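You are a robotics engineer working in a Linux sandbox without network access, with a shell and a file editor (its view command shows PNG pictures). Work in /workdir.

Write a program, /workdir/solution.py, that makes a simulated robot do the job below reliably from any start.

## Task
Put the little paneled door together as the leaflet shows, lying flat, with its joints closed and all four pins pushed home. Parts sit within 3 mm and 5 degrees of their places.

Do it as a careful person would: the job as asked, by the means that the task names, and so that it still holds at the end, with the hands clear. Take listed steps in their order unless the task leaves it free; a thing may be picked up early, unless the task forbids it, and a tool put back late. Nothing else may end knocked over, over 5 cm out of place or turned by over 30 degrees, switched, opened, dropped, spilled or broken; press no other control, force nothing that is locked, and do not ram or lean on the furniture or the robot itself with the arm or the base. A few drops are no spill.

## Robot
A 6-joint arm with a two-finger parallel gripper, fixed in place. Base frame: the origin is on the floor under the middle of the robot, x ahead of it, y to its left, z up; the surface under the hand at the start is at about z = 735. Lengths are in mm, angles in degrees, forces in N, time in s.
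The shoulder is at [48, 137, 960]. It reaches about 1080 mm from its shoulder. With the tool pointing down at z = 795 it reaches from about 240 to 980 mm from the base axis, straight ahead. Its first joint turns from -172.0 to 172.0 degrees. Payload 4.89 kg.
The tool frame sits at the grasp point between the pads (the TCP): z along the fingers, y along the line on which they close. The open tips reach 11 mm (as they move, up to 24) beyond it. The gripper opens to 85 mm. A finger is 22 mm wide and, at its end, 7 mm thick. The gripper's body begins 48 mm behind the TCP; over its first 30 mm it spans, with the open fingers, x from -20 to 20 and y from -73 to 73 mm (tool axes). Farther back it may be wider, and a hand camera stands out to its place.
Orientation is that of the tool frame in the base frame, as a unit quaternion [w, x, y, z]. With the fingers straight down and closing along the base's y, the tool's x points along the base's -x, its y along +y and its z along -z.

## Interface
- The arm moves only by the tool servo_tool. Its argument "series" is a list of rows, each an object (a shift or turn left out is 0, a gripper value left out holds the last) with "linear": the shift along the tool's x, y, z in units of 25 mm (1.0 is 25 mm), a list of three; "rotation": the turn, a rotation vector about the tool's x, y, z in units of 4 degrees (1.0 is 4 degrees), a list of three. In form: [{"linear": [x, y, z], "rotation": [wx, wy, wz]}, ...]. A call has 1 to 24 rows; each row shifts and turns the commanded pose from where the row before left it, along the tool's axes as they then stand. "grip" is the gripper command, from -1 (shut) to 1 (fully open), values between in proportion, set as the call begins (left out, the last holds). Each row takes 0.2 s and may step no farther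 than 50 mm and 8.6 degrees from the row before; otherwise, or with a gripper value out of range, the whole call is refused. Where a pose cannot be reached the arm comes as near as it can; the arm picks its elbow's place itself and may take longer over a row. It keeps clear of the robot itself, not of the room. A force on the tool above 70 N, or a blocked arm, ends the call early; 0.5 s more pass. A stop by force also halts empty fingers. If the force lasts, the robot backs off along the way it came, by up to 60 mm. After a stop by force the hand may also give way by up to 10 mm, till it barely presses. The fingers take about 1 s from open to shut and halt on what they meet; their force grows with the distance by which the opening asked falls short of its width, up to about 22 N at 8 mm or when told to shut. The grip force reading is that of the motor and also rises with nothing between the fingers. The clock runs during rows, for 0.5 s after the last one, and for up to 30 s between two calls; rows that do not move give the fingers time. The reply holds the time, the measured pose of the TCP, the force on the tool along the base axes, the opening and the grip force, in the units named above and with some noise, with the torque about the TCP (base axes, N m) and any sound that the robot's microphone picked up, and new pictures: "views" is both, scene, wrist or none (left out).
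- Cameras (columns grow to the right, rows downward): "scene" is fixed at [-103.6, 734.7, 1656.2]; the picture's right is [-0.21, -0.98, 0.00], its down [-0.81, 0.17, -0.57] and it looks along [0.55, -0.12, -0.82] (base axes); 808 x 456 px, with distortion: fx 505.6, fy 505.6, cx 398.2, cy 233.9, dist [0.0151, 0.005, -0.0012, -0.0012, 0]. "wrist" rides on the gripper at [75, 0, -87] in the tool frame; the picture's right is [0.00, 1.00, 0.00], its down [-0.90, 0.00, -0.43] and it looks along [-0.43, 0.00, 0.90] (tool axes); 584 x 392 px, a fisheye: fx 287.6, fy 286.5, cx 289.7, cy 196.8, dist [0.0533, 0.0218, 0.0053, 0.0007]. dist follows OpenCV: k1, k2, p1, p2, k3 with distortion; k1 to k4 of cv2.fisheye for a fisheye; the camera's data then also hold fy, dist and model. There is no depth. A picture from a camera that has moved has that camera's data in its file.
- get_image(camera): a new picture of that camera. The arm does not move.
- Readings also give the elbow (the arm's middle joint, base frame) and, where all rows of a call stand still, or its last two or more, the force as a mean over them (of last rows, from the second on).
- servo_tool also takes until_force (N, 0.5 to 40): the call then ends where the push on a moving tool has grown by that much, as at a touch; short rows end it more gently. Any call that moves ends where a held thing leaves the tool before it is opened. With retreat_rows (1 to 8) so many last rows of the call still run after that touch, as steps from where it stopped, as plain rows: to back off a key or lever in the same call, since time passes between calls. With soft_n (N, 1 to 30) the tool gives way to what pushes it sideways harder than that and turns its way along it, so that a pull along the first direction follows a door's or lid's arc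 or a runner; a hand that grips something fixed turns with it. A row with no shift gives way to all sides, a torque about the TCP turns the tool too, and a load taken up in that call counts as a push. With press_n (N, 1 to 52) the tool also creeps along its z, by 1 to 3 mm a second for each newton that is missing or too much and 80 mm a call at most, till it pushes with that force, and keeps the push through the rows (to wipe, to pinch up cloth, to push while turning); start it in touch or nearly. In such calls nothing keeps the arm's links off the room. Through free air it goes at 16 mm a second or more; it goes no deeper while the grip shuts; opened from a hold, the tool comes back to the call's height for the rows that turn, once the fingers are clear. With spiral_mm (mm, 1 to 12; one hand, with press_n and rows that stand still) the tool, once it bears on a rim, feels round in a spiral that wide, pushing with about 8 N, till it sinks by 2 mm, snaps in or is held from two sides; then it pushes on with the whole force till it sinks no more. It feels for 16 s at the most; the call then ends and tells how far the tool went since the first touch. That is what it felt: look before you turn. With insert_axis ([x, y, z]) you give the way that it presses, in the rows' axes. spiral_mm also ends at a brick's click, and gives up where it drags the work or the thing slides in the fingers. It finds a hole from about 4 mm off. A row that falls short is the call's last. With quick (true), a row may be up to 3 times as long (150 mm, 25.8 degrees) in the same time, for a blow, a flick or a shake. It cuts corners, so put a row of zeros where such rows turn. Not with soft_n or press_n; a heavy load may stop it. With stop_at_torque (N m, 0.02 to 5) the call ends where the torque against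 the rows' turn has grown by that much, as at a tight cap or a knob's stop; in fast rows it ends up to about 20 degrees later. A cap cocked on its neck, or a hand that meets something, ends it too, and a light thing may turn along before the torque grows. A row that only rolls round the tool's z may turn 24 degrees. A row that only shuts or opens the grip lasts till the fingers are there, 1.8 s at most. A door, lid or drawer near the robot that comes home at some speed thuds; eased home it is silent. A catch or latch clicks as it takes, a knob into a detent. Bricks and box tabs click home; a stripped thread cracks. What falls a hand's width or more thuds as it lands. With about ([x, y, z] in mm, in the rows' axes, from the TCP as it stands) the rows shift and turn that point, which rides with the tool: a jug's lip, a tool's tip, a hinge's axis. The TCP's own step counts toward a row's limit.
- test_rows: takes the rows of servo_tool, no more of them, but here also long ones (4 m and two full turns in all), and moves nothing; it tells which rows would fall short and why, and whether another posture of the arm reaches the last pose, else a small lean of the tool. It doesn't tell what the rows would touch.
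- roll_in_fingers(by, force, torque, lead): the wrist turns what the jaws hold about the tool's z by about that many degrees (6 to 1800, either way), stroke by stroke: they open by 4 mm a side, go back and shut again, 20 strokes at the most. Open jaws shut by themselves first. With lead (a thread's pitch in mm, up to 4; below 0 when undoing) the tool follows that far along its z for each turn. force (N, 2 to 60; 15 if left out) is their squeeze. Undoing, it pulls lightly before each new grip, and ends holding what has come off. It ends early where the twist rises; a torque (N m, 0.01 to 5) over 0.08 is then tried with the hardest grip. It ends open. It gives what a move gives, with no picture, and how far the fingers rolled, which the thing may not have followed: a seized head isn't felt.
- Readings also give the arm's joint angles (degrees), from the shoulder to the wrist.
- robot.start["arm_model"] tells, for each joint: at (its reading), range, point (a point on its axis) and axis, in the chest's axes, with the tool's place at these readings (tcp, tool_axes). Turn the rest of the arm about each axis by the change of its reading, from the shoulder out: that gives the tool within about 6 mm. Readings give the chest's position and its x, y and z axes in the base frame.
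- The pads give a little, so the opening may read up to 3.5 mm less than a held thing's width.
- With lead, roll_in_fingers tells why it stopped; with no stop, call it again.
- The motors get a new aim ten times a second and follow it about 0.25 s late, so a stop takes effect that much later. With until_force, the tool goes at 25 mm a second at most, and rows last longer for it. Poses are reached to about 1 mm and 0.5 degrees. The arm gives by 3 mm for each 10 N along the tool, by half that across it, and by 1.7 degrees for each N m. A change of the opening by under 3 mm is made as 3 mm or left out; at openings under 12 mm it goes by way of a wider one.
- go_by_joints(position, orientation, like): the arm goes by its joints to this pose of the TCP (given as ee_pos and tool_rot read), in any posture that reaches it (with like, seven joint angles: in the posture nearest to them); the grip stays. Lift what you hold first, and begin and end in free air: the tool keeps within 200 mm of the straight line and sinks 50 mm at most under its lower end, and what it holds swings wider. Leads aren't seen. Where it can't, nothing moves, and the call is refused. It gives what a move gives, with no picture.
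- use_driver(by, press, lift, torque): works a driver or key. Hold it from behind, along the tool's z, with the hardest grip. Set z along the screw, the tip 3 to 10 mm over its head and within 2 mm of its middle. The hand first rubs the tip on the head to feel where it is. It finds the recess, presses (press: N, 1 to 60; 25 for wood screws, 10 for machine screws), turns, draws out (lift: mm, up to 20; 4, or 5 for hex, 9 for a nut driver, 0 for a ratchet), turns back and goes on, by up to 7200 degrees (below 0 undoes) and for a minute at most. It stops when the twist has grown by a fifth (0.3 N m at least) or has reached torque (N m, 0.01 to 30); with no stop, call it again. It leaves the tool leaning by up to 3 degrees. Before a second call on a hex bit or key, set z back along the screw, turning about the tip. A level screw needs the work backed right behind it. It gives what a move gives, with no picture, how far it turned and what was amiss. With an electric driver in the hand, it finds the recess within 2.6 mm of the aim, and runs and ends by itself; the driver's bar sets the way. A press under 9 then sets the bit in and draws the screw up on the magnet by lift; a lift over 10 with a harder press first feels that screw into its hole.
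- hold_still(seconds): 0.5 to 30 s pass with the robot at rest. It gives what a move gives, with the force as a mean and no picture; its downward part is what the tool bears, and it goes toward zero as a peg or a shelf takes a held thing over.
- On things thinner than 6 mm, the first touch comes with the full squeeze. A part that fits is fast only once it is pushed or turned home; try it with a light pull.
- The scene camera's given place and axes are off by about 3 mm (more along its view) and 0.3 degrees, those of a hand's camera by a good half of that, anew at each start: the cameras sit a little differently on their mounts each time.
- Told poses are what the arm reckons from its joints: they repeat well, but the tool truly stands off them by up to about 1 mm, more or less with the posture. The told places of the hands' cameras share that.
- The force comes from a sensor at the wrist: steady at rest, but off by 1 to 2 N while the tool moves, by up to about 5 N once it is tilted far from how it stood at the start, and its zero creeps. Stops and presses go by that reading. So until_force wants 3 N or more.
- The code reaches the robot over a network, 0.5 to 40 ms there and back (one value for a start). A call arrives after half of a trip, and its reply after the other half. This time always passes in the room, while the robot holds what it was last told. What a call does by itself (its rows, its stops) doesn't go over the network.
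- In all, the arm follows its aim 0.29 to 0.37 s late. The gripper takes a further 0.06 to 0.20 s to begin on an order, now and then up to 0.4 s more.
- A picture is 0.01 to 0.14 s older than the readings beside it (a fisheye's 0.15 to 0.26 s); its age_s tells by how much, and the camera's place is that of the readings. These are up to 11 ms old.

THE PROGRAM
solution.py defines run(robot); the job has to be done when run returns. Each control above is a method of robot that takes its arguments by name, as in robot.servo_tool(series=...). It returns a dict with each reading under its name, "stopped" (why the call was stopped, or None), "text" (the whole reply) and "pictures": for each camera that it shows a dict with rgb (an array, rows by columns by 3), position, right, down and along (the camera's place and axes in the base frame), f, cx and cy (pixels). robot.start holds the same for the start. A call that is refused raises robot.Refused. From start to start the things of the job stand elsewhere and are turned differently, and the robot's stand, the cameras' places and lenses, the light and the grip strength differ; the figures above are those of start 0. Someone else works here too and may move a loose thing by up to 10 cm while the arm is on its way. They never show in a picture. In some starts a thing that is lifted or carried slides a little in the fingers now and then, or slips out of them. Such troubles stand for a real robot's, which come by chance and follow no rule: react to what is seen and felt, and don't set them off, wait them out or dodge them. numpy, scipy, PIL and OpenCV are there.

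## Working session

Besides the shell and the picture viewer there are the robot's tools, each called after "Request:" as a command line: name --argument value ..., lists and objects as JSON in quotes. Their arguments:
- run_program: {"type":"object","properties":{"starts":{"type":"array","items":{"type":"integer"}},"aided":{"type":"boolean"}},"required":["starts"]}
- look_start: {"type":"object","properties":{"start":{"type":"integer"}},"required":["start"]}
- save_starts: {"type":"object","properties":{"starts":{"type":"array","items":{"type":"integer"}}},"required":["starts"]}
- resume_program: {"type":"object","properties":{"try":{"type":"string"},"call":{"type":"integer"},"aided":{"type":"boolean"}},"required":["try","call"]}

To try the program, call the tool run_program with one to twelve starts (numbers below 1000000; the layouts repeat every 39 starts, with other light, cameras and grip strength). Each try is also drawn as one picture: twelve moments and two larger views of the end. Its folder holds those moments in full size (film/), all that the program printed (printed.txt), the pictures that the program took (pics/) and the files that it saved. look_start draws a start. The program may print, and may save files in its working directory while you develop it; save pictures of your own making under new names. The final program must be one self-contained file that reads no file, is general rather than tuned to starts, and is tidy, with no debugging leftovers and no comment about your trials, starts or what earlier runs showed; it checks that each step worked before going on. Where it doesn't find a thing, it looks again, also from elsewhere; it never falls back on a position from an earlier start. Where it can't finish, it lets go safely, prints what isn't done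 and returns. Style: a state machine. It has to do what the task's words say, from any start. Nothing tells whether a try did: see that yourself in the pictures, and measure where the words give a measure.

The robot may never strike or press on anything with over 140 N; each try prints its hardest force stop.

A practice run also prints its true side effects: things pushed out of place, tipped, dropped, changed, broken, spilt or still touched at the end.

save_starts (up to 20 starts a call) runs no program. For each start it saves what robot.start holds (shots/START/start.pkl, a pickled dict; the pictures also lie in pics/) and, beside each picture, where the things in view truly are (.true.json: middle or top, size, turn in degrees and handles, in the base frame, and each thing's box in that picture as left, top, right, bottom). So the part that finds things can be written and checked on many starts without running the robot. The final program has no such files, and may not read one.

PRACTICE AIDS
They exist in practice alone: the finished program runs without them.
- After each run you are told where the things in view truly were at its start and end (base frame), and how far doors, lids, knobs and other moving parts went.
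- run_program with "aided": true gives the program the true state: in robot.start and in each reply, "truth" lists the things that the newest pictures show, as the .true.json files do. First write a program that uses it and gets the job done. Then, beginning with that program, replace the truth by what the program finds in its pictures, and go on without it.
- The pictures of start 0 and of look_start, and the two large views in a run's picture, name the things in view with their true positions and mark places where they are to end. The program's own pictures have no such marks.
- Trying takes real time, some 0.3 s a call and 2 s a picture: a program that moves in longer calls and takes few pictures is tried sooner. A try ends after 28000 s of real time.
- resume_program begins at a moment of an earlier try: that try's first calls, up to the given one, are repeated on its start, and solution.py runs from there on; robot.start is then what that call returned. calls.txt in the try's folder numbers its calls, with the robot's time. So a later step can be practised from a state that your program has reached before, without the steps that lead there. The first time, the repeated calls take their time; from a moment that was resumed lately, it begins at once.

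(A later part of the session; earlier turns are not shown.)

Request:
run_program --starts '[330,331,332,333,334,335,336,337,338,339,340,341]'

```text
start 330: the program ran to its end; ended at 584 s after 309 calls; force stops 0; side effects: none; picture: runs/057_start330/film.png
truly, at the start (base frame, mm): knob stile middle [609.0, 459.0, 756.0], turned -145.0 degrees; drilled end rail middle [516.0, 603.0, 746.0], turned -32.0 degrees; drilled end rail middle [838.0, 324.0, 746.0], turned -45.0 degrees; double-grooved rail middle [786.0, 462.0, 746.0], turned -32.0 degrees; raised panel middle [550.0, 778.0, 746.0], turned -35.0 degrees; raised panel middle [629.0, 343.0, 746.0], turned 128.0 degrees; walnut pin middle [433.0, 520.0, 751.0], turned -105.0 degrees; walnut pin middle [561.0, 558.0, 751.0], turned 63.0 degrees; walnut pin middle [336.0, 569.0, 751.0], turned -55.0 degrees; walnut pin middle [511.0, 477.0, 751.0], turned 63.0 degrees; pin holder middle [374.0, 639.0, 750.0], turned -51.0 degrees
truly, at the end (base frame, mm): knob stile middle [584.0, 528.0, 756.0], turned 129.0 degrees; drilled end rail middle [578.0, 639.0, 746.0], turned -51.0 degrees; drilled end rail middle [691.0, 499.0, 746.0], turned 129.0 degrees; double-grooved rail middle [635.0, 570.0, 746.0], turned -51.0 degrees; raised panel middle [607.0, 604.0, 746.0], turned -51.0 degrees; raised panel middle [662.0, 534.0, 746.0], turned 129.0 degrees; walnut pin middle [531.0, 601.0, 753.0], turned -98.0 degrees; walnut pin middle [625.0, 678.0, 753.0], turned 52.0 degrees; walnut pin middle [644.0, 461.0, 753.0], turned -61.0 degrees; walnut pin middle [738.0, 537.0, 753.0], turned 71.0 degrees; hinge stile middle [686.0, 610.0, 746.0], turned -51.0 degrees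; pin holder middle [374.0, 639.0, 750.0], turned -51.0 degrees; leaflet middle [920.0, 636.0, 868.0], turned -51.0 degrees
truly, parts that move: brown mailer right inner wall turns from 90 (shut) to 0 (open) degrees: -0 at the start, -0 to -0 on the way, -0 at the end; brown mailer right wall top turns from 90 (shut) to 0 (open) degrees: -0 at the start, -0 to -0 on the way, -0 at the end
The door is put together.

start 331: the program ran to its end; ended at 625 s after 328 calls; force stops 0; side effects: none; picture: runs/057_start331/film.png
truly, at the start (base frame, mm): knob stile middle [374.0, 424.0, 756.0], turned 130.0 degrees; drilled end rail middle [490.0, 764.0, 746.0], turned -44.0 degrees; drilled end rail middle [731.0, 298.0, 746.0], turned 166.0 degrees; double-grooved rail middle [560.0, 376.0, 746.0], turned -39.0 degrees; raised panel middle [282.0, 783.0, 746.0], turned -15.0 degrees; raised panel middle [569.0, 236.0, 746.0], turned -7.0 degrees; walnut pin middle [403.0, 686.0, 751.0], turned -131.0 degrees; walnut pin middle [499.0, 530.0, 751.0], turned -116.0 degrees; walnut pin middle [395.0, 757.0, 751.0], turned -172.0 degrees; walnut pin middle [492.0, 386.0, 751.0], turned -26.0 degrees; pin holder middle [268.0, 604.0, 750.0], turned -51.0 degrees; cherry sample middle [183.0, 856.0, 743.0], turned -54.0 degrees; brown mailer right front ear middle [-12.0, 908.0, 736.0], turned to -0.0 degrees (shut 90.0, open 0.0)
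truly, at the end (base frame, mm): knob stile middle [477.0, 494.0, 756.0], turned 129.0 degrees; drilled end rail middle [472.0, 605.0, 746.0], turned -51.0 degrees; drilled end rail middle [584.0, 464.0, 746.0], turned 129.0 degrees; double-grooved rail middle [528.0, 535.0, 746.0], turned -51.0 degrees; raised panel middle [501.0, 571.0, 746.0], turned -52.0 degrees; raised panel middle [557.0, 500.0, 746.0], turned -51.0 degrees; walnut pin middle [631.0, 502.0, 753.0], turned -153.0 degrees; walnut pin middle [537.0, 426.0, 753.0], turned -114.0 degrees; walnut pin middle [519.0, 644.0, 753.0], turned 167.0 degrees; walnut pin middle [425.0, 567.0, 753.0], turned -9.0 degrees; hinge stile middle [579.0, 576.0, 746.0], turned -51.0 degrees; pin holder middle [268.0, 604.0, 750.0], turned -52.0 degrees; leaflet middle [753.0, 616.0, 868.0], turned -46.0 degrees
truly, parts that move: brown mailer right front ear turns from 90 (shut) to 0 (open) degrees: -0 at the start, -0 to -0 on the way, -0 at the end; brown mailer right inner wall turns from 90 (shut) to 0 (open) degrees: -0 at the start, -0 to -0 on the way, -0 at the end; brown mailer right wall top turns from 90 (shut) to 0 (open) degrees: -0 at the start, -0 to -0 on the way, -0 at the end; brown mailer right back ear turns from 90 (shut) to 0 (open) degrees: 0 at the start, 0 to 0 on the way, 0 at the end
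While fitting the three rails: a move ended early (stopped in row 5: the held thing left the tool; the commanded pose is now the measured one).
The door is put together.

start 332: the program ran to its end; ended at 585 s after 297 calls; force stops 0; side effects: none; picture: runs/057_start332/film.png
truly, at the start (base frame, mm): knob stile middle [528.0, 502.0, 756.0], turned -44.0 degrees; drilled end rail middle [438.0, 704.0, 746.0], turned -121.0 degrees; drilled end rail middle [780.0, 281.0, 746.0], turned 2.0 degrees; double-grooved rail middle [676.0, 362.0, 746.0], turned -32.0 degrees; raised panel middle [218.0, 641.0, 746.0], turned 129.0 degrees; raised panel middle [587.0, 227.0, 746.0], turned 7.0 degrees; walnut pin middle [447.0, 820.0, 751.0], turned -13.0 degrees; walnut pin middle [422.0, 391.0, 751.0], turned -47.0 degrees; walnut pin middle [422.0, 454.0, 751.0], turned -88.0 degrees; walnut pin middle [378.0, 342.0, 751.0], turned 66.0 degrees; pin holder middle [303.0, 568.0, 750.0], turned -51.0 degrees
truly, at the end (base frame, mm): knob stile middle [512.0, 459.0, 756.0], turned 129.0 degrees; drilled end rail middle [507.0, 570.0, 746.0], turned -51.0 degrees; drilled end rail middle [619.0, 430.0, 746.0], turned 129.0 degrees; double-grooved rail middle [563.0, 500.0, 746.0], turned -51.0 degrees; raised panel middle [536.0, 536.0, 746.0], turned 129.0 degrees; raised panel middle [592.0, 465.0, 746.0], turned -52.0 degrees; walnut pin middle [555.0, 608.0, 753.0], turned -35.0 degrees; walnut pin middle [460.0, 533.0, 753.0], turned -29.0 degrees; walnut pin middle [667.0, 467.0, 753.0], turned -94.0 degrees; walnut pin middle [573.0, 392.0, 753.0], turned 74.0 degrees; hinge stile middle [614.0, 540.0, 746.0], turned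 -51.0 degrees; pin holder middle [303.0, 568.0, 750.0], turned -51.0 degrees; leaflet middle [780.0, 624.0, 868.0], turned -47.0 degrees
truly, parts that move: brown mailer right inner wall turns from 90 (shut) to 0 (open) degrees: -0 at the start, -0 to -0 on the way, -0 at the end; brown mailer right wall top turns from 90 (shut) to 0 (open) degrees: -0 at the start, -0 to -0 on the way, -0 at the end; brown mailer right lid wing turns from 90 (shut) to 0 (open) degrees: 0 at the start, 0 to 0 on the way, 0 at the end; brown mailer right outer wall turns from 90 (shut) to 0 (open) degrees: -0 at the start, -0 to -0 on the way, -0 at the end
The door is put together.

start 333: the program ran to its end; ended at 593 s after 302 calls; force stops 0; side effects: none; picture: runs/057_start333/film.png
truly, at the start (base frame, mm): knob stile middle [598.0, 222.0, 756.0], turned -153.0 degrees; drilled end rail middle [519.0, 435.0, 746.0], turned -124.0 degrees; drilled end rail middle [742.0, 0.0, 746.0], turned 26.0 degrees; double-grooved rail middle [865.0, 161.0, 746.0], turned -77.0 degrees; raised panel middle [605.0, 687.0, 746.0], turned 16.0 degrees; raised panel middle [479.0, 294.0, 746.0], turned -141.0 degrees; walnut pin middle [326.0, 442.0, 751.0], turned -86.0 degrees; walnut pin middle [520.0, 557.0, 751.0], turned 134.0 degrees; walnut pin middle [705.0, 184.0, 751.0], turned 125.0 degrees; walnut pin middle [584.0, 455.0, 751.0], turned 45.0 degrees; pin holder middle [409.0, 392.0, 750.0], turned -51.0 degrees; hinge stile middle [719.0, 364.0, 746.0], turned -51.0 degrees
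truly, at the end (base frame, mm): knob stile middle [617.0, 283.0, 756.0], turned 128.0 degrees; drilled end rail middle [613.0, 395.0, 746.0], turned -52.0 degrees; drilled end rail middle [724.0, 254.0, 746.0], turned 129.0 degrees; double-grooved rail middle [669.0, 324.0, 746.0], turned -51.0 degrees; raised panel middle [697.0, 289.0, 746.0], turned -52.0 degrees; raised panel middle [641.0, 360.0, 746.0], turned -52.0 degrees; walnut pin middle [677.0, 216.0, 753.0], turned -92.0 degrees; walnut pin middle [660.0, 432.0, 753.0], turned 127.0 degrees; walnut pin middle [565.0, 357.0, 753.0], turned 171.0 degrees; walnut pin middle [771.0, 291.0, 753.0], turned 53.0 degrees; hinge stile middle [720.0, 365.0, 746.0], turned -51.0 degrees; pin holder middle [409.0, 392.0, 750.0], turned -51.0 degrees; leaflet middle [920.0, 408.0, 868.0], turned -50.0 degrees
truly, parts that move: brown mailer right inner wall turns from 90 (shut) to 0 (open) degrees: -0 at the start, -0 to -0 on the way, -0 at the end; brown mailer right wall top turns from 90 (shut) to 0 (open) degrees: -0 at the start, -0 to -0 on the way, -0 at the end; brown mailer right lid wing turns from 90 (shut) to 0 (open) degrees: 0 at the start, 0 to 0 on the way, 0 at the end; brown mailer right back ear turns from 90 (shut) to 0 (open) degrees: 0 at the start, 0 to 0 on the way, 0 at the end; brown mailer right outer wall turns from 90 (shut) to 0 (open) degrees: -0 at the start, -0 to -0 on the way, -0 at the end; brown mailer right front ear turns from 90 (shut) to 0 (open) degrees: -0 at the start, -0 to -0 on the way, -0 at the end
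The door is put together.

start 334: the program ran to its end; ended at 647 s after 325 calls; force stops 0; side effects: none; picture: runs/057_start334/film.png
truly, at the start (base frame, mm): knob stile middle [348.0, 554.0, 756.0], turned -18.0 degrees; drilled end rail middle [234.0, 752.0, 746.0], turned -179.0 degrees; drilled end rail middle [603.0, 446.0, 746.0], turned -96.0 degrees; double-grooved rail middle [391.0, 349.0, 746.0], turned 155.0 degrees; raised panel middle [239.0, 468.0, 746.0], turned 38.0 degrees; raised panel middle [478.0, 251.0, 746.0], turned 91.0 degrees; walnut pin middle [345.0, 697.0, 751.0], turned 31.0 degrees; walnut pin middle [291.0, 392.0, 751.0], turned 156.0 degrees; walnut pin middle [456.0, 712.0, 749.0], turned 138.0 degrees; walnut pin middle [414.0, 757.0, 751.0], turned 12.0 degrees; pin holder middle [162.0, 639.0, 750.0], turned -51.0 degrees; hinge stile middle [472.0, 611.0, 746.0], turned -51.0 degrees
truly, at the end (base frame, mm): knob stile middle [370.0, 530.0, 756.0], turned 128.0 degrees; drilled end rail middle [366.0, 641.0, 746.0], turned -52.0 degrees; drilled end rail middle [477.0, 500.0, 746.0], turned 128.0 degrees; double-grooved rail middle [422.0, 571.0, 746.0], turned 129.0 degrees; raised panel middle [394.0, 607.0, 746.0], turned -51.0 degrees; raised panel middle [450.0, 537.0, 746.0], turned 129.0 degrees; walnut pin middle [318.0, 604.0, 753.0], turned 4.0 degrees; walnut pin middle [429.0, 463.0, 753.0], turned 127.0 degrees; walnut pin middle [524.0, 538.0, 753.0], turned 147.0 degrees; walnut pin middle [412.0, 679.0, 753.0], turned -9.0 degrees; hinge stile middle [472.0, 612.0, 746.0], turned -52.0 degrees; pin holder middle [162.0, 639.0, 750.0], turned -51.0 degrees; leaflet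 middle [598.0, 763.0, 868.0], turned -49.0 degrees
truly, parts that move: brown mailer right inner wall turns from 90 (shut) to 0 (open) degrees: -0 at the start, -0 to -0 on the way, -0 at the end; brown mailer right wall top turns from 90 (shut) to 0 (open) degrees: -0 at the start, -0 to -0 on the way, -0 at the end; brown mailer right outer wall turns from 90 (shut) to 0 (open) degrees: -0 at the start, -0 to -0 on the way, -0 at the end
While fitting the knob stile: a move ended early (stopped in row 4: the held thing left the tool; the commanded pose is now the measured one).
The door is put together.

start 335: the program ran to its end; ended at 559 s after 277 calls; force stops 0; side effects: none; picture: runs/057_start335/film.png
truly, at the start (base frame, mm): knob stile middle [416.0, 552.0, 756.0], turned -47.0 degrees; drilled end rail middle [582.0, 662.0, 746.0], turned 38.0 degrees; drilled end rail middle [803.0, 409.0, 746.0], turned 167.0 degrees; double-grooved rail middle [633.0, 472.0, 746.0], turned -43.0 degrees; raised panel middle [433.0, 840.0, 746.0], turned -144.0 degrees; raised panel middle [690.0, 265.0, 746.0], turned -169.0 degrees; walnut pin middle [549.0, 621.0, 751.0], turned 145.0 degrees; walnut pin middle [302.0, 809.0, 751.0], turned 102.0 degrees; walnut pin middle [471.0, 750.0, 751.0], turned -119.0 degrees; walnut pin middle [567.0, 801.0, 751.0], turned 42.0 degrees; turned spacer middle [794.0, 222.0, 755.0], turned -51.0 degrees
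truly, at the end (base frame, mm): knob stile middle [584.0, 600.0, 756.0], turned 129.0 degrees; drilled end rail middle [578.0, 711.0, 746.0], turned -51.0 degrees; drilled end rail middle [691.0, 570.0, 746.0], turned 129.0 degrees; double-grooved rail middle [635.0, 641.0, 746.0], turned -51.0 degrees; raised panel middle [607.0, 676.0, 746.0], turned 129.0 degrees; raised panel middle [664.0, 606.0, 746.0], turned 129.0 degrees; walnut pin middle [531.0, 673.0, 753.0], turned 128.0 degrees; walnut pin middle [644.0, 533.0, 753.0], turned 81.0 degrees; walnut pin middle [625.0, 748.0, 753.0], turned -126.0 degrees; walnut pin middle [738.0, 608.0, 753.0], turned 36.0 degrees; hinge stile middle [685.0, 681.0, 746.0], turned -51.0 degrees; pin holder middle [374.0, 710.0, 750.0], turned -51.0 degrees; leaflet middle [794.0, 816.0, 868.0], turned -49.0 degrees
truly, parts that move: brown mailer right inner wall turns from 90 (shut) to 0 (open) degrees: -0 at the start, -0 to -0 on the way, -0 at the end; brown mailer right wall top turns from 90 (shut) to 0 (open) degrees: -0 at the start, -0 to -0 on the way, -0 at the end; brown mailer right outer wall turns from 90 (shut) to 0 (open) degrees: -0 at the start, -0 to -0 on the way, -0 at the end
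The door is put together.

start 336: the program ran to its end; ended at 602 s after 311 calls; force stops 0; side effects: none; picture: runs/057_start336/film.png
truly, at the start (base frame, mm): knob stile middle [468.0, 471.0, 756.0], turned -31.0 degrees; drilled end rail middle [338.0, 617.0, 746.0], turned -44.0 degrees; drilled end rail middle [536.0, 205.0, 746.0], turned 139.0 degrees; double-grooved rail middle [682.0, 368.0, 746.0], turned 54.0 degrees; raised panel middle [260.0, 754.0, 746.0], turned 167.0 degrees; raised panel middle [381.0, 324.0, 746.0], turned -148.0 degrees; walnut pin middle [299.0, 503.0, 751.0], turned -91.0 degrees; walnut pin middle [393.0, 435.0, 751.0], turned -169.0 degrees; walnut pin middle [339.0, 435.0, 751.0], turned -34.0 degrees; walnut pin middle [267.0, 419.0, 751.0], turned -156.0 degrees; pin holder middle [197.0, 604.0, 750.0], turned -51.0 degrees; cherry sample middle [112.0, 855.0, 743.0], turned -55.0 degrees
truly, at the end (base frame, mm): knob stile middle [406.0, 495.0, 756.0], turned 129.0 degrees; drilled end rail middle [401.0, 605.0, 746.0], turned -52.0 degrees; drilled end rail middle [513.0, 465.0, 746.0], turned 128.0 degrees; double-grooved rail middle [457.0, 535.0, 746.0], turned 128.0 degrees; raised panel middle [430.0, 571.0, 746.0], turned 129.0 degrees; raised panel middle [486.0, 500.0, 746.0], turned -51.0 degrees; walnut pin middle [448.0, 642.0, 753.0], turned -106.0 degrees; walnut pin middle [466.0, 428.0, 753.0], turned -167.0 degrees; walnut pin middle [561.0, 502.0, 753.0], turned -40.0 degrees; walnut pin middle [354.0, 568.0, 753.0], turned -162.0 degrees; hinge stile middle [509.0, 575.0, 746.0], turned -52.0 degrees; pin holder middle [197.0, 604.0, 750.0], turned -52.0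 degrees; leaflet middle [683.0, 672.0, 868.0], turned -50.0 degrees
truly, parts that move: brown mailer right inner wall turns from 90 (shut) to 0 (open) degrees: -0 at the start, -0 to -0 on the way, -0 at the end; brown mailer right wall top turns from 90 (shut) to 0 (open) degrees: -0 at the start, -0 to -0 on the way, -0 at the end
While pinning the hinge side: a move ended early (stopped in row 4: the held thing left the tool; the commanded pose is now the measured one).
The door is put together.

start 337: the program ran to its end; ended at 587 s after 303 calls; force stops 0; side effects: none; picture: runs/057_start337/film.png
truly, at the start (base frame, mm): knob stile middle [567.0, 404.0, 756.0], turned -136.0 degrees; drilled end rail middle [478.0, 556.0, 746.0], turned -51.0 degrees; drilled end rail middle [818.0, 274.0, 746.0], turned 126.0 degrees; double-grooved rail middle [762.0, 370.0, 746.0], turned -22.0 degrees; raised panel middle [445.0, 804.0, 746.0], turned -61.0 degrees; raised panel middle [588.0, 267.0, 746.0], turned 3.0 degrees; walnut pin middle [463.0, 716.0, 751.0], turned -107.0 degrees; walnut pin middle [344.0, 726.0, 751.0], turned -78.0 degrees; walnut pin middle [237.0, 623.0, 751.0], turned -108.0 degrees; walnut pin middle [351.0, 475.0, 751.0], turned 66.0 degrees
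truly, at the end (base frame, mm): knob stile middle [548.0, 495.0, 756.0], turned 129.0 degrees; drilled end rail middle [543.0, 606.0, 746.0], turned -51.0 degrees; drilled end rail middle [655.0, 465.0, 746.0], turned 129.0 degrees; double-grooved rail middle [599.0, 535.0, 746.0], turned -51.0 degrees; raised panel middle [572.0, 571.0, 746.0], turned -52.0 degrees; raised panel middle [628.0, 500.0, 746.0], turned -51.0 degrees; walnut pin middle [702.0, 502.0, 753.0], turned -113.0 degrees; walnut pin middle [589.0, 643.0, 753.0], turned -117.0 degrees; walnut pin middle [608.0, 427.0, 753.0], turned -11.0 degrees; walnut pin middle [496.0, 568.0, 753.0], turned 59.0 degrees; hinge stile middle [649.0, 576.0, 746.0], turned -51.0 degrees; pin holder middle [339.0, 604.0, 750.0], turned -51.0 degrees; leaflet middle [785.0, 706.0, 868.0], turned -51.0 degrees
truly, parts that move: brown mailer right inner wall turns from 90 (shut) to 0 (open) degrees: -0 at the start, -0 to -0 on the way, -0 at the end; brown mailer right wall top turns from 90 (shut) to 0 (open) degrees: -0 at the start, -0 to -0 on the way, -0 at the end; brown mailer right outer wall turns from 90 (shut) to 0 (open) degrees: -0 at the start, -0 to -0 on the way, -0 at the end; brown mailer right front ear turns from 90 (shut) to 0 (open) degrees: -0 at the start, -0 to -0 on the way, -0 at the end
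While pinning the knob side: a move ended early (stopped in row 4: the held thing left the tool; the commanded pose is now the measured one).
The door is put together.

start 338: the program ran to its end; ended at 713 s after 349 calls; force stops 0; side effects: none; picture: runs/057_start338/film.png
truly, at the start (base frame, mm): knob stile middle [351.0, 483.0, 756.0], turned -66.0 degrees; drilled end rail middle [373.0, 762.0, 746.0], turned -55.0 degrees; drilled end rail middle [502.0, 318.0, 746.0], turned 28.0 degrees; double-grooved rail middle [551.0, 518.0, 746.0], turned 47.0 degrees; raised panel middle [224.0, 875.0, 746.0], turned -62.0 degrees; raised panel middle [720.0, 428.0, 746.0], turned -53.0 degrees; walnut pin middle [480.0, 662.0, 751.0], turned 103.0 degrees; walnut pin middle [143.0, 790.0, 751.0], turned 102.0 degrees; walnut pin middle [437.0, 584.0, 751.0], turned -32.0 degrees; walnut pin middle [412.0, 678.0, 751.0], turned -44.0 degrees; pin holder middle [233.0, 710.0, 750.0], turned -51.0 degrees
truly, at the end (base frame, mm): knob stile middle [442.0, 600.0, 756.0], turned 129.0 degrees; drilled end rail middle [437.0, 711.0, 746.0], turned -51.0 degrees; drilled end rail middle [549.0, 570.0, 746.0], turned 129.0 degrees; double-grooved rail middle [493.0, 640.0, 746.0], turned 129.0 degrees; raised panel middle [467.0, 676.0, 746.0], turned -51.0 degrees; raised panel middle [523.0, 605.0, 746.0], turned -51.0 degrees; walnut pin middle [596.0, 607.0, 753.0], turned 94.0 degrees; walnut pin middle [502.0, 532.0, 753.0], turned 65.0 degrees; walnut pin middle [484.0, 748.0, 753.0], turned -27.0 degrees; walnut pin middle [390.0, 673.0, 753.0], turned -75.0 degrees; hinge stile middle [544.0, 681.0, 746.0], turned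 -51.0 degrees; pin holder middle [233.0, 710.0, 750.0], turned -52.0 degrees; leaflet middle [672.0, 843.0, 868.0], turned -51.0 degrees
truly, parts that move: brown mailer right inner wall turns from 90 (shut) to 0 (open) degrees: -0 at the start, -0 to -0 on the way, -0 at the end; brown mailer right wall top turns from 90 (shut) to 0 (open) degrees: -0 at the start, -0 to -0 on the way, -0 at the end; brown mailer right outer wall turns from 90 (shut) to 0 (open) degrees: -0 at the start, -0 to -0 on the way, -0 at the end
While fitting the three rails: the fingers meet something on their way down.
The door is put together.

start 339: the program ran to its end; ended at 603 s after 308 calls; force stops 0; side effects: none; picture: runs/057_start339/film.png
truly, at the start (base frame, mm): knob stile middle [512.0, 530.0, 756.0], turned 57.0 degrees; drilled end rail middle [438.0, 723.0, 746.0], turned 68.0 degrees; drilled end rail middle [768.0, 460.0, 746.0], turned -50.0 degrees; double-grooved rail middle [686.0, 495.0, 746.0], turned 141.0 degrees; raised panel middle [300.0, 928.0, 746.0], turned 117.0 degrees; raised panel middle [564.0, 390.0, 746.0], turned -160.0 degrees; walnut pin middle [547.0, 661.0, 751.0], turned -91.0 degrees; walnut pin middle [249.0, 865.0, 751.0], turned -75.0 degrees; walnut pin middle [198.0, 815.0, 751.0], turned 2.0 degrees; walnut pin middle [452.0, 581.0, 751.0], turned -131.0 degrees
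truly, at the end (base frame, mm): knob stile middle [477.0, 636.0, 756.0], turned 128.0 degrees; drilled end rail middle [472.0, 747.0, 746.0], turned -51.0 degrees; drilled end rail middle [584.0, 606.0, 746.0], turned 129.0 degrees; double-grooved rail middle [528.0, 677.0, 746.0], turned 128.0 degrees; raised panel middle [500.0, 713.0, 746.0], turned 129.0 degrees; raised panel middle [555.0, 642.0, 746.0], turned 129.0 degrees; walnut pin middle [630.0, 644.0, 753.0], turned -87.0 degrees; walnut pin middle [519.0, 785.0, 753.0], turned -113.0 degrees; walnut pin middle [536.0, 568.0, 753.0], turned -35.0 degrees; walnut pin middle [425.0, 710.0, 753.0], turned -120.0 degrees; hinge stile middle [579.0, 717.0, 746.0], turned -52.0 degrees; pin holder middle [268.0, 745.0, 750.0], turned -51.0 degrees; leaflet middle [724.0, 863.0, 868.0], turned -51.0 degrees
truly, parts that move: brown mailer right inner wall turns from 90 (shut) to 0 (open) degrees: -0 at the start, -0 to -0 on the way, -0 at the end; brown mailer right wall top turns from 90 (shut) to 0 (open) degrees: -0 at the start, -0 to -0 on the way, -0 at the end; brown mailer right back ear turns from 90 (shut) to 0 (open) degrees: 0 at the start, 0 to 0 on the way, 0 at the end; brown mailer right outer wall turns from 90 (shut) to 0 (open) degrees: -0 at the start, -0 to -0 on the way, -0 at the end; brown mailer right lid wing turns from 90 (shut) to 0 (open) degrees: 0 at the start, 0 to 0 on the way, 0 at the end
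The door is put together.

start 340: the program ran to its end; ended at 674 s after 337 calls; force stops 0; side effects: none; picture: runs/057_start340/film.png
truly, at the start (base frame, mm): knob stile middle [334.0, 544.0, 756.0], turned 103.0 degrees; drilled end rail middle [371.0, 763.0, 746.0], turned 136.0 degrees; drilled end rail middle [635.0, 393.0, 746.0], turned 106.0 degrees; double-grooved rail middle [550.0, 452.0, 746.0], turned -42.0 degrees; raised panel middle [331.0, 921.0, 746.0], turned -133.0 degrees; raised panel middle [415.0, 379.0, 746.0], turned -31.0 degrees; walnut pin middle [536.0, 518.0, 751.0], turned 130.0 degrees; walnut pin middle [128.0, 736.0, 751.0], turned 94.0 degrees; walnut pin middle [150.0, 619.0, 751.0], turned -154.0 degrees; walnut pin middle [257.0, 897.0, 751.0], turned 151.0 degrees; pin holder middle [197.0, 675.0, 750.0], turned -51.0 degrees; hinge stile middle [507.0, 646.0, 746.0], turned -51.0 degrees
truly, at the end (base frame, mm): knob stile middle [407.0, 565.0, 756.0], turned 129.0 degrees; drilled end rail middle [402.0, 676.0, 746.0], turned -52.0 degrees; drilled end rail middle [514.0, 535.0, 746.0], turned 128.0 degrees; double-grooved rail middle [458.0, 606.0, 746.0], turned -51.0 degrees; raised panel middle [431.0, 641.0, 746.0], turned 129.0 degrees; raised panel middle [486.0, 571.0, 746.0], turned -52.0 degrees; walnut pin middle [560.0, 572.0, 753.0], turned 133.0 degrees; walnut pin middle [467.0, 498.0, 753.0], turned 57.0 degrees; walnut pin middle [355.0, 638.0, 753.0], turned 169.0 degrees; walnut pin middle [448.0, 713.0, 753.0], turned 115.0 degrees; hinge stile middle [508.0, 646.0, 746.0], turned -51.0 degrees; pin holder middle [198.0, 674.0, 750.0], turned -52.0 degrees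; leaflet middle [626.0, 809.0, 868.0], turned -51.0 degrees
truly, parts that move: brown mailer right inner wall turns from 90 (shut) to 0 (open) degrees: -0 at the start, -0 to -0 on the way, -0 at the end; brown mailer right wall top turns from 90 (shut) to 0 (open) degrees: -0 at the start, -0 to -0 on the way, -0 at the end; brown mailer right back ear turns from 90 (shut) to 0 (open) degrees: 0 at the start, 0 to 0 on the way, 0 at the end; brown mailer right outer wall turns from 90 (shut) to 0 (open) degrees: -0 at the start, -0 to -0 on the way, -0 at the end
While fitting the three rails: a move ended early (stopped in row 6: the held thing left the tool; the commanded pose is now the measured one).
While fitting the three rails: a move ended early (stopped in row 4: the held thing left the tool; the commanded pose is now the measured one).
The door is put together.

start 341: the program ran to its end; ended at 573 s after 291 calls; force stops 0; side effects: none; picture: runs/057_start341/film.png
truly, at the start (base frame, mm): knob stile middle [545.0, 232.0, 756.0], turned -43.0 degrees; drilled end rail middle [227.0, 704.0, 746.0], turned 135.0 degrees; drilled end rail middle [430.0, 452.0, 746.0], turned -99.0 degrees; double-grooved rail middle [666.0, 434.0, 746.0], turned -48.0 degrees; raised panel middle [395.0, 826.0, 746.0], turned 115.0 degrees; raised panel middle [699.0, 313.0, 746.0], turned 155.0 degrees; walnut pin middle [256.0, 512.0, 751.0], turned -129.0 degrees; walnut pin middle [344.0, 662.0, 751.0], turned 152.0 degrees; walnut pin middle [441.0, 561.0, 751.0], turned 70.0 degrees; walnut pin middle [463.0, 600.0, 751.0], turned -95.0 degrees; turned spacer middle [688.0, 116.0, 755.0], turned -51.0 degrees; turned spacer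 middle [721.0, 51.0, 755.0], turned -51.0 degrees; large drill bushing middle [772.0, 159.0, 757.0], turned -51.0 degrees; small drill bushing middle [799.0, 126.0, 757.0], turned -51.0 degrees; medium drill bushing middle [794.0, 203.0, 757.0], turned -51.0 degrees; bushing holder middle [803.0, 157.0, 748.0], turned -51.0 degrees
truly, at the end (base frame, mm): knob stile middle [477.0, 495.0, 756.0], turned 128.0 degrees; drilled end rail middle [472.0, 606.0, 746.0], turned -51.0 degrees; drilled end rail middle [584.0, 465.0, 746.0], turned 129.0 degrees; double-grooved rail middle [528.0, 535.0, 746.0], turned -51.0 degrees; raised panel middle [501.0, 571.0, 746.0], turned 128.0 degrees; raised panel middle [556.0, 500.0, 746.0], turned 129.0 degrees; walnut pin middle [424.0, 568.0, 753.0], turned -151.0 degrees; walnut pin middle [631.0, 503.0, 753.0], turned 131.0 degrees; walnut pin middle [536.0, 427.0, 753.0], turned 71.0 degrees; walnut pin middle [519.0, 643.0, 753.0], turned -93.0 degrees; hinge stile middle [579.0, 576.0, 746.0], turned -51.0 degrees; pin holder middle [268.0, 604.0, 750.0], turned -51.0 degrees; leaflet middle [754.0, 677.0, 868.0], turned -49.0 degrees
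truly, parts that move: brown mailer right inner wall turns from 90 (shut) to 0 (open) degrees: -0 at the start, -0 to -0 on the way, -0 at the end; brown mailer right wall top turns from 90 (shut) to 0 (open) degrees: -0 at the start, -0 to -0 on the way, -0 at the end; brown mailer right back ear turns from 90 (shut) to 0 (open) degrees: 0 at the start, 0 to 0 on the way, 0 at the end; brown mailer right outer wall turns from 90 (shut) to 0 (open) degrees: -0 at the start, -0 to -0 on the way, -0 at the end; brown mailer right lid wing turns from 90 (shut) to 0 (open) degrees: 0 at the start, 0 to 0 on the way, 0 at the end
The door is put together.
```

```bash
cd /workdir; export OMP_NUM_THREADS=1 OPENBLAS_NUM_THREADS=1; head -30 endcheck.py; echo ----; head -30 slips.py; echo ---; head -20 strict.py; ls runs/057_start331
```

```text
exec(open('replay.py').read())
def check(ts):
    h=[t for t in ts if t['name']=='hinge stile'][0]
    D=flat(*h['centre'][:2],0,-51.4)
    W={'knob stile':[(0,-130)],'drilled end rail':[(90,-65),(-90,-65)],'double-grooved rail':[(0,-65)],'raised panel':[(45,-65),(-45,-65)],'walnut pin':[(90,-5),(-90,-5),(90,-125),(-90,-125)]}
    out=[]
    for t in ts:
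        if t['name'] in W:
            p=D.local(np.array(t['centre'],float))
            e=min((p[:2]-w for w in W[t['name']]),key=norm)
            out.append(f"{t['name'].split()[0][:3]}({e[0]:.1f},{e[1]:.1f},{p[2]:.0f})")
    return ' '.join(out)
for run in sys.argv[1:]:
    run=run.split('/')[-1];rec=records(run)
    ts=[r[2]['truth'] for r in rec[1:] if r[2].get('truth') and r[2]['pictures']][-1]
    print(run,check(ts))
----
import pickle,glob,numpy as np,sys
from scipy.spatial.transform import Rotation as R
np.set_printoptions(suppress=True,linewidth=200)
def records(f):
    f=open(f,'rb');out=[]
    while True:
        try: out.append(pickle.load(f))
        except Exception: return out
U=np.array([[0.624,-0.781],[0.781,0.624]]);O=np.array([544,682])
door=lambda p:U@(np.array(p[:2])-O)
names={'hinge stile','knob stile','drilled end rail','double-grooved rail','raised panel','walnut pin'}
rows=[]
for f in sorted(glob.glob('runs/*/replies.pkl')):
    rec=records(f)
    for n in range(1,len(rec)):
        nm,kw,rep=rec[n]
        if rep.get('stopped') and 'left the tool' in rep['stopped']:
            # last grip
            g=max(i for i in range(1,n) if rec[i][1].get('grip')==-1)
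            gp=np.array(rec[g][2]['ee_pos'])
            before=[t for i in range(1,n) for t in (rec[i][2].get('truth') or []) if t['name'] in names]
            lastb=[t for i in range(max(1,g-40),g+1) for t in (rec[i][2].get('truth') or []) if t['name'] in names]
            if not lastb: continue
            held=min(lastb[::-1],key=lambda t:np.linalg.norm(np.array(t['centre'][:2])-gp[:2]))
            after=[t for i in range(n+1,min(n+18,len(rec))) for t in (rec[i][2].get('truth') or []) if t['name']==held['name']]
            olds=[t for t in before if t['name']==held['name']]
            new=[t for t in after if all(np.linalg.norm(np.array(t['centre'])-o['centre'])>3 for o in olds)]
            p=np.array(rep['ee_pos']);w,x,y,z=rep['tool_rot'];A=R.from_quat([x,y,z,w]).as_matrix()
            row=int(rep['stopped'].split('row ')[1].split(':')[0]);st=np.array(kw['series'][min(row,len(kw['series']))-1]['linear'])*25
            if not new: print(f.split('/')[1],n,held['name'],'NOT SEEN',door(p).round());continue
---
import runpy,os,sys,numpy as np
G={};exec(open('/workdir/replay.py').read(),G)
os.makedirs('/tmp/smoke',exist_ok=True);os.chdir('/tmp/smoke')
F=G['Fake'](sys.argv[1],10**6);worst=[0]
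def arr(k): return np.array([r.get('linear',[0]*3)+r.get('rotation',[0]*3) for r in k.get('series',[])])
class R:
    start=F.start;Refused=KeyError
    def __getattr__(s,name):
        def call(**kw):
            if F.n+1<len(F.rec):
                a,b=arr(kw),arr(F.rec[F.n+1][1])
                d=abs(a-b).max(initial=0) if a.shape==b.shape else 99
                if d>1e-4 and worst[0]<=1e-4: print('first difference at',F.n+1,d)
                worst[0]=max(worst[0],d)
            return getattr(F,name)(**kw)
        return call
try: runpy.run_path('/workdir/solution.py')['run'](R())
except G['End']: print('cut')
print(sys.argv[1],'calls',F.n,'of',len(F.rec)-1,'worst',worst[0])
calls.txt
film
film.png
pics
printed.txt
replies.pkl
snaps.pkl
solution.py
trace.txt
```

View /workdir/runs/057_start337/film.png

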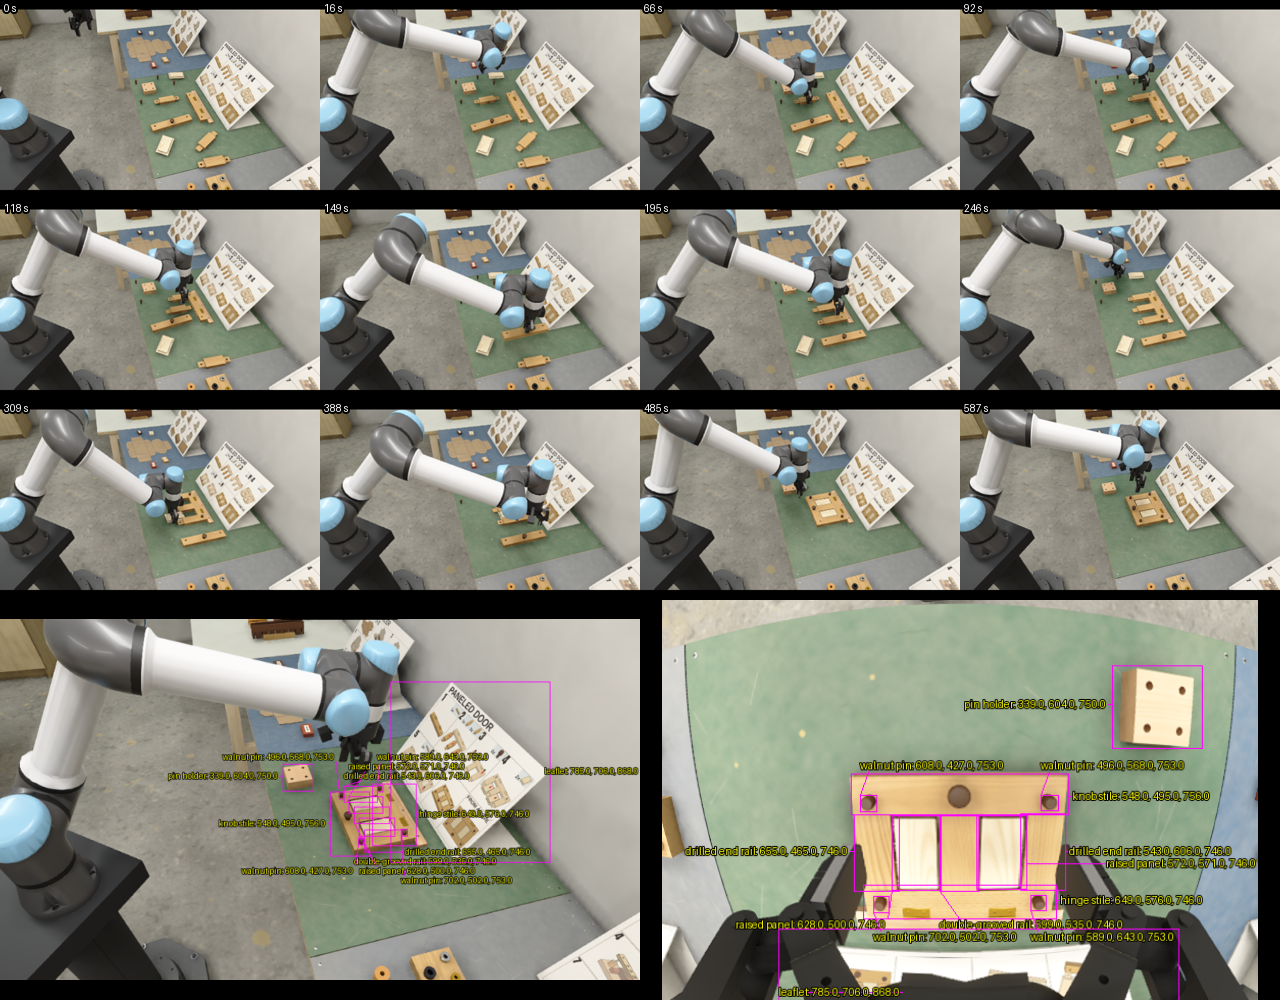

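```bash
cd /workdir; export OMP_NUM_THREADS=1 OPENBLAS_NUM_THREADS=1; for s in 336 337 338; do echo == $s; grep -n -i -B4 -A14 -E "left the tool|meet something" runs/057_start$s/trace.txt | cut -c1-220 | head -40; done
```

```text
== 336
78-136  279s   look pin(-73.0,-209.1,z0.0,t0) L1.00
79-138  284s     move ok miss [ 0.3 -0.   0.1] F [-0.  0.  0.] op33.9
80-139  285s     grip 14.1 28N
81-140  286s     move STOP stopped in row 4: the held thing left th miss [ 0.2 -0.2 -0.8] F [-1.  0. -0.] op0.0
82:140  286s SETBACK a move ended early (stopped in row 4: the held thing left the tool; the commanded pose is now the measured one) @ ['bring', 'plug', 'lift', 'go']
83-156  314s SURVEY mount [-0.83  0.34  2.49  0.08 -0.02  0.05] pads -0.9
84-156  314s       batten(-0.0,32.7,0.0d) L1.00 
85-156  314s       hinge stile(0.6,0.9,0.0d) L1.00 SET 
86-156  314s       knob stile(217.0,-162.2,-74.8d) L1.00 
87-156  314s       pin holder(-214.8,-225.1,-0.1d) L1.00 
88-156  314s       end rail(-89.8,-64.5,-90.0d) L1.00 SET g3.1
89-156  314s       end rail(90.9,-64.5,90.0d) L1.00 SET g2.4
90-156  314s       middle rail(0.6,-64.4,90.1d) L0.99 SET 
91-156  314s       panel(118.6,-256.1,172.9d) L1.00 
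92-156  314s       panel(-293.5,-82.7,128.4d) L1.00 
93-156  314s       pin(-236.9,-247.1,z9.1,t0) L1.00 
94-156  314s       pin(-27.0,-285.5,z0.0,t0) L0.99 
95-156  314s       pin(90.6,-4.1,z1.7,t0) L1.00 SET 
96-156  314s       pin(-72.5,-209.0,z0.0,t0) L1.00 
== 337
138-249  473s   look pin(-293.6,-293.2,z0.0,t0) L1.00
139-251  477s     move ok miss [-0.3  0.3  1. ] F [0. 0. 1.] op33.6
140-252  478s     grip 13.5 44N
141-255  487s     move STOP stopped in row 4: the held thing left th miss [-74.  -65.7  -0.1] F [0. 0. 0.] op0.0
142:255  487s SETBACK a move ended early (stopped in row 4: the held thing left the tool; the commanded pose is now the measured one) @ ['bring', 'plug', 'travel', 'go']
143-271  514s EXAMINE pin(-33.4,-192.8,z7.0,t90) L-
144-278  540s   examined pin(-33.2,-192.9,z7.0,t90) L0.90
145-278  540s SURVEY mount [-1.2  -0.53 -2.36  0.12  0.03  0.06] pads 1.08
146-278  540s       batten(-0.0,32.7,0.0d) L1.00 
147-278  540s       hinge stile(0.1,0.8,0.0d) L1.00 SET 
148-278  540s       knob stile(0.2,-129.5,-179.9d) L1.00 SET 
149-278  540s       pin holder(-215.2,-225.5,0.0d) L0.99 
150-278  540s       end rail(-89.8,-64.3,-90.0d) L0.98 SET g1.8
151-278  540s       end rail(90.2,-64.2,90.0d) L- SET g2.5
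152-278  540s       middle rail(0.2,-64.2,90.0d) L0.92 SET 
153-278  540s       panel(45.2,-64.2,90.0d) L1.00 SET 
154-278  540s       panel(-44.8,-64.3,90.0d) L1.00 SET 
155-278  540s       pin(-89.8,-124.7,z1.8,t0) L1.00 SET 
156-278  540s       pin(90.1,-4.2,z1.7,t0) L1.00 SET 
== 338
22- 35  100s   look pin(-237.8,-247.1,z9.4,t0) L1.00
23- 35  100s CARRY end rail(-168.9,-83.0,-93.7d) L- turn86 lean0 op60 cost0 -> (-91,-105)
24- 37  103s   look end rail(-168.7,-83.0,-93.7d) L1.00
25- 39  107s     move STOP stopped in row 4: the force on the tool  miss [-0.4  0.2 15. ] F [ 1. -0.  2.] op60.4
26: 39  107s SETBACK the fingers meet something on their way down @ ['bring', 'carry', 'take', 'approach']
27- 54  135s   GONE end rail(-168.7,-83.0,-93.7d) L0.03
28- 54  135s SURVEY mount [ 2.3   1.75 -3.28 -0.11 -0.15 -0.05] pads 0.65
29- 54  135s       batten(0.0,32.7,0.0d) L1.00 
30- 54  135s       hinge stile(-0.5,-0.2,-0.1d) L1.00 SET 
31- 54  135s       knob stile(35.7,-274.3,-15.0d) L1.00 
32- 54  135s       pin holder(-215.9,-225.2,-0.2d) L1.00 
33- 54  135s       end rail(258.9,-259.3,-10.3d) L0.97 g1.8
34- 54  135s       middle rail(132.7,-96.2,8.0d) L0.98 
35- 54  135s       panel(308.8,-20.0,88.2d) L1.00 
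36- 54  135s       panel(-351.2,-128.5,79.8d) L1.00 
37- 54  135s       pin(-237.9,-247.1,z10.2,t0) L1.00 
38- 54  135s       pin(10.6,-144.2,z0.0,t0) L1.00 
39- 54  135s       pin(-23.6,-61.6,z0.0,t0) L1.00 
40- 54  135s       pin(-334.3,-245.7,z0.0,t0) L0.98 
```

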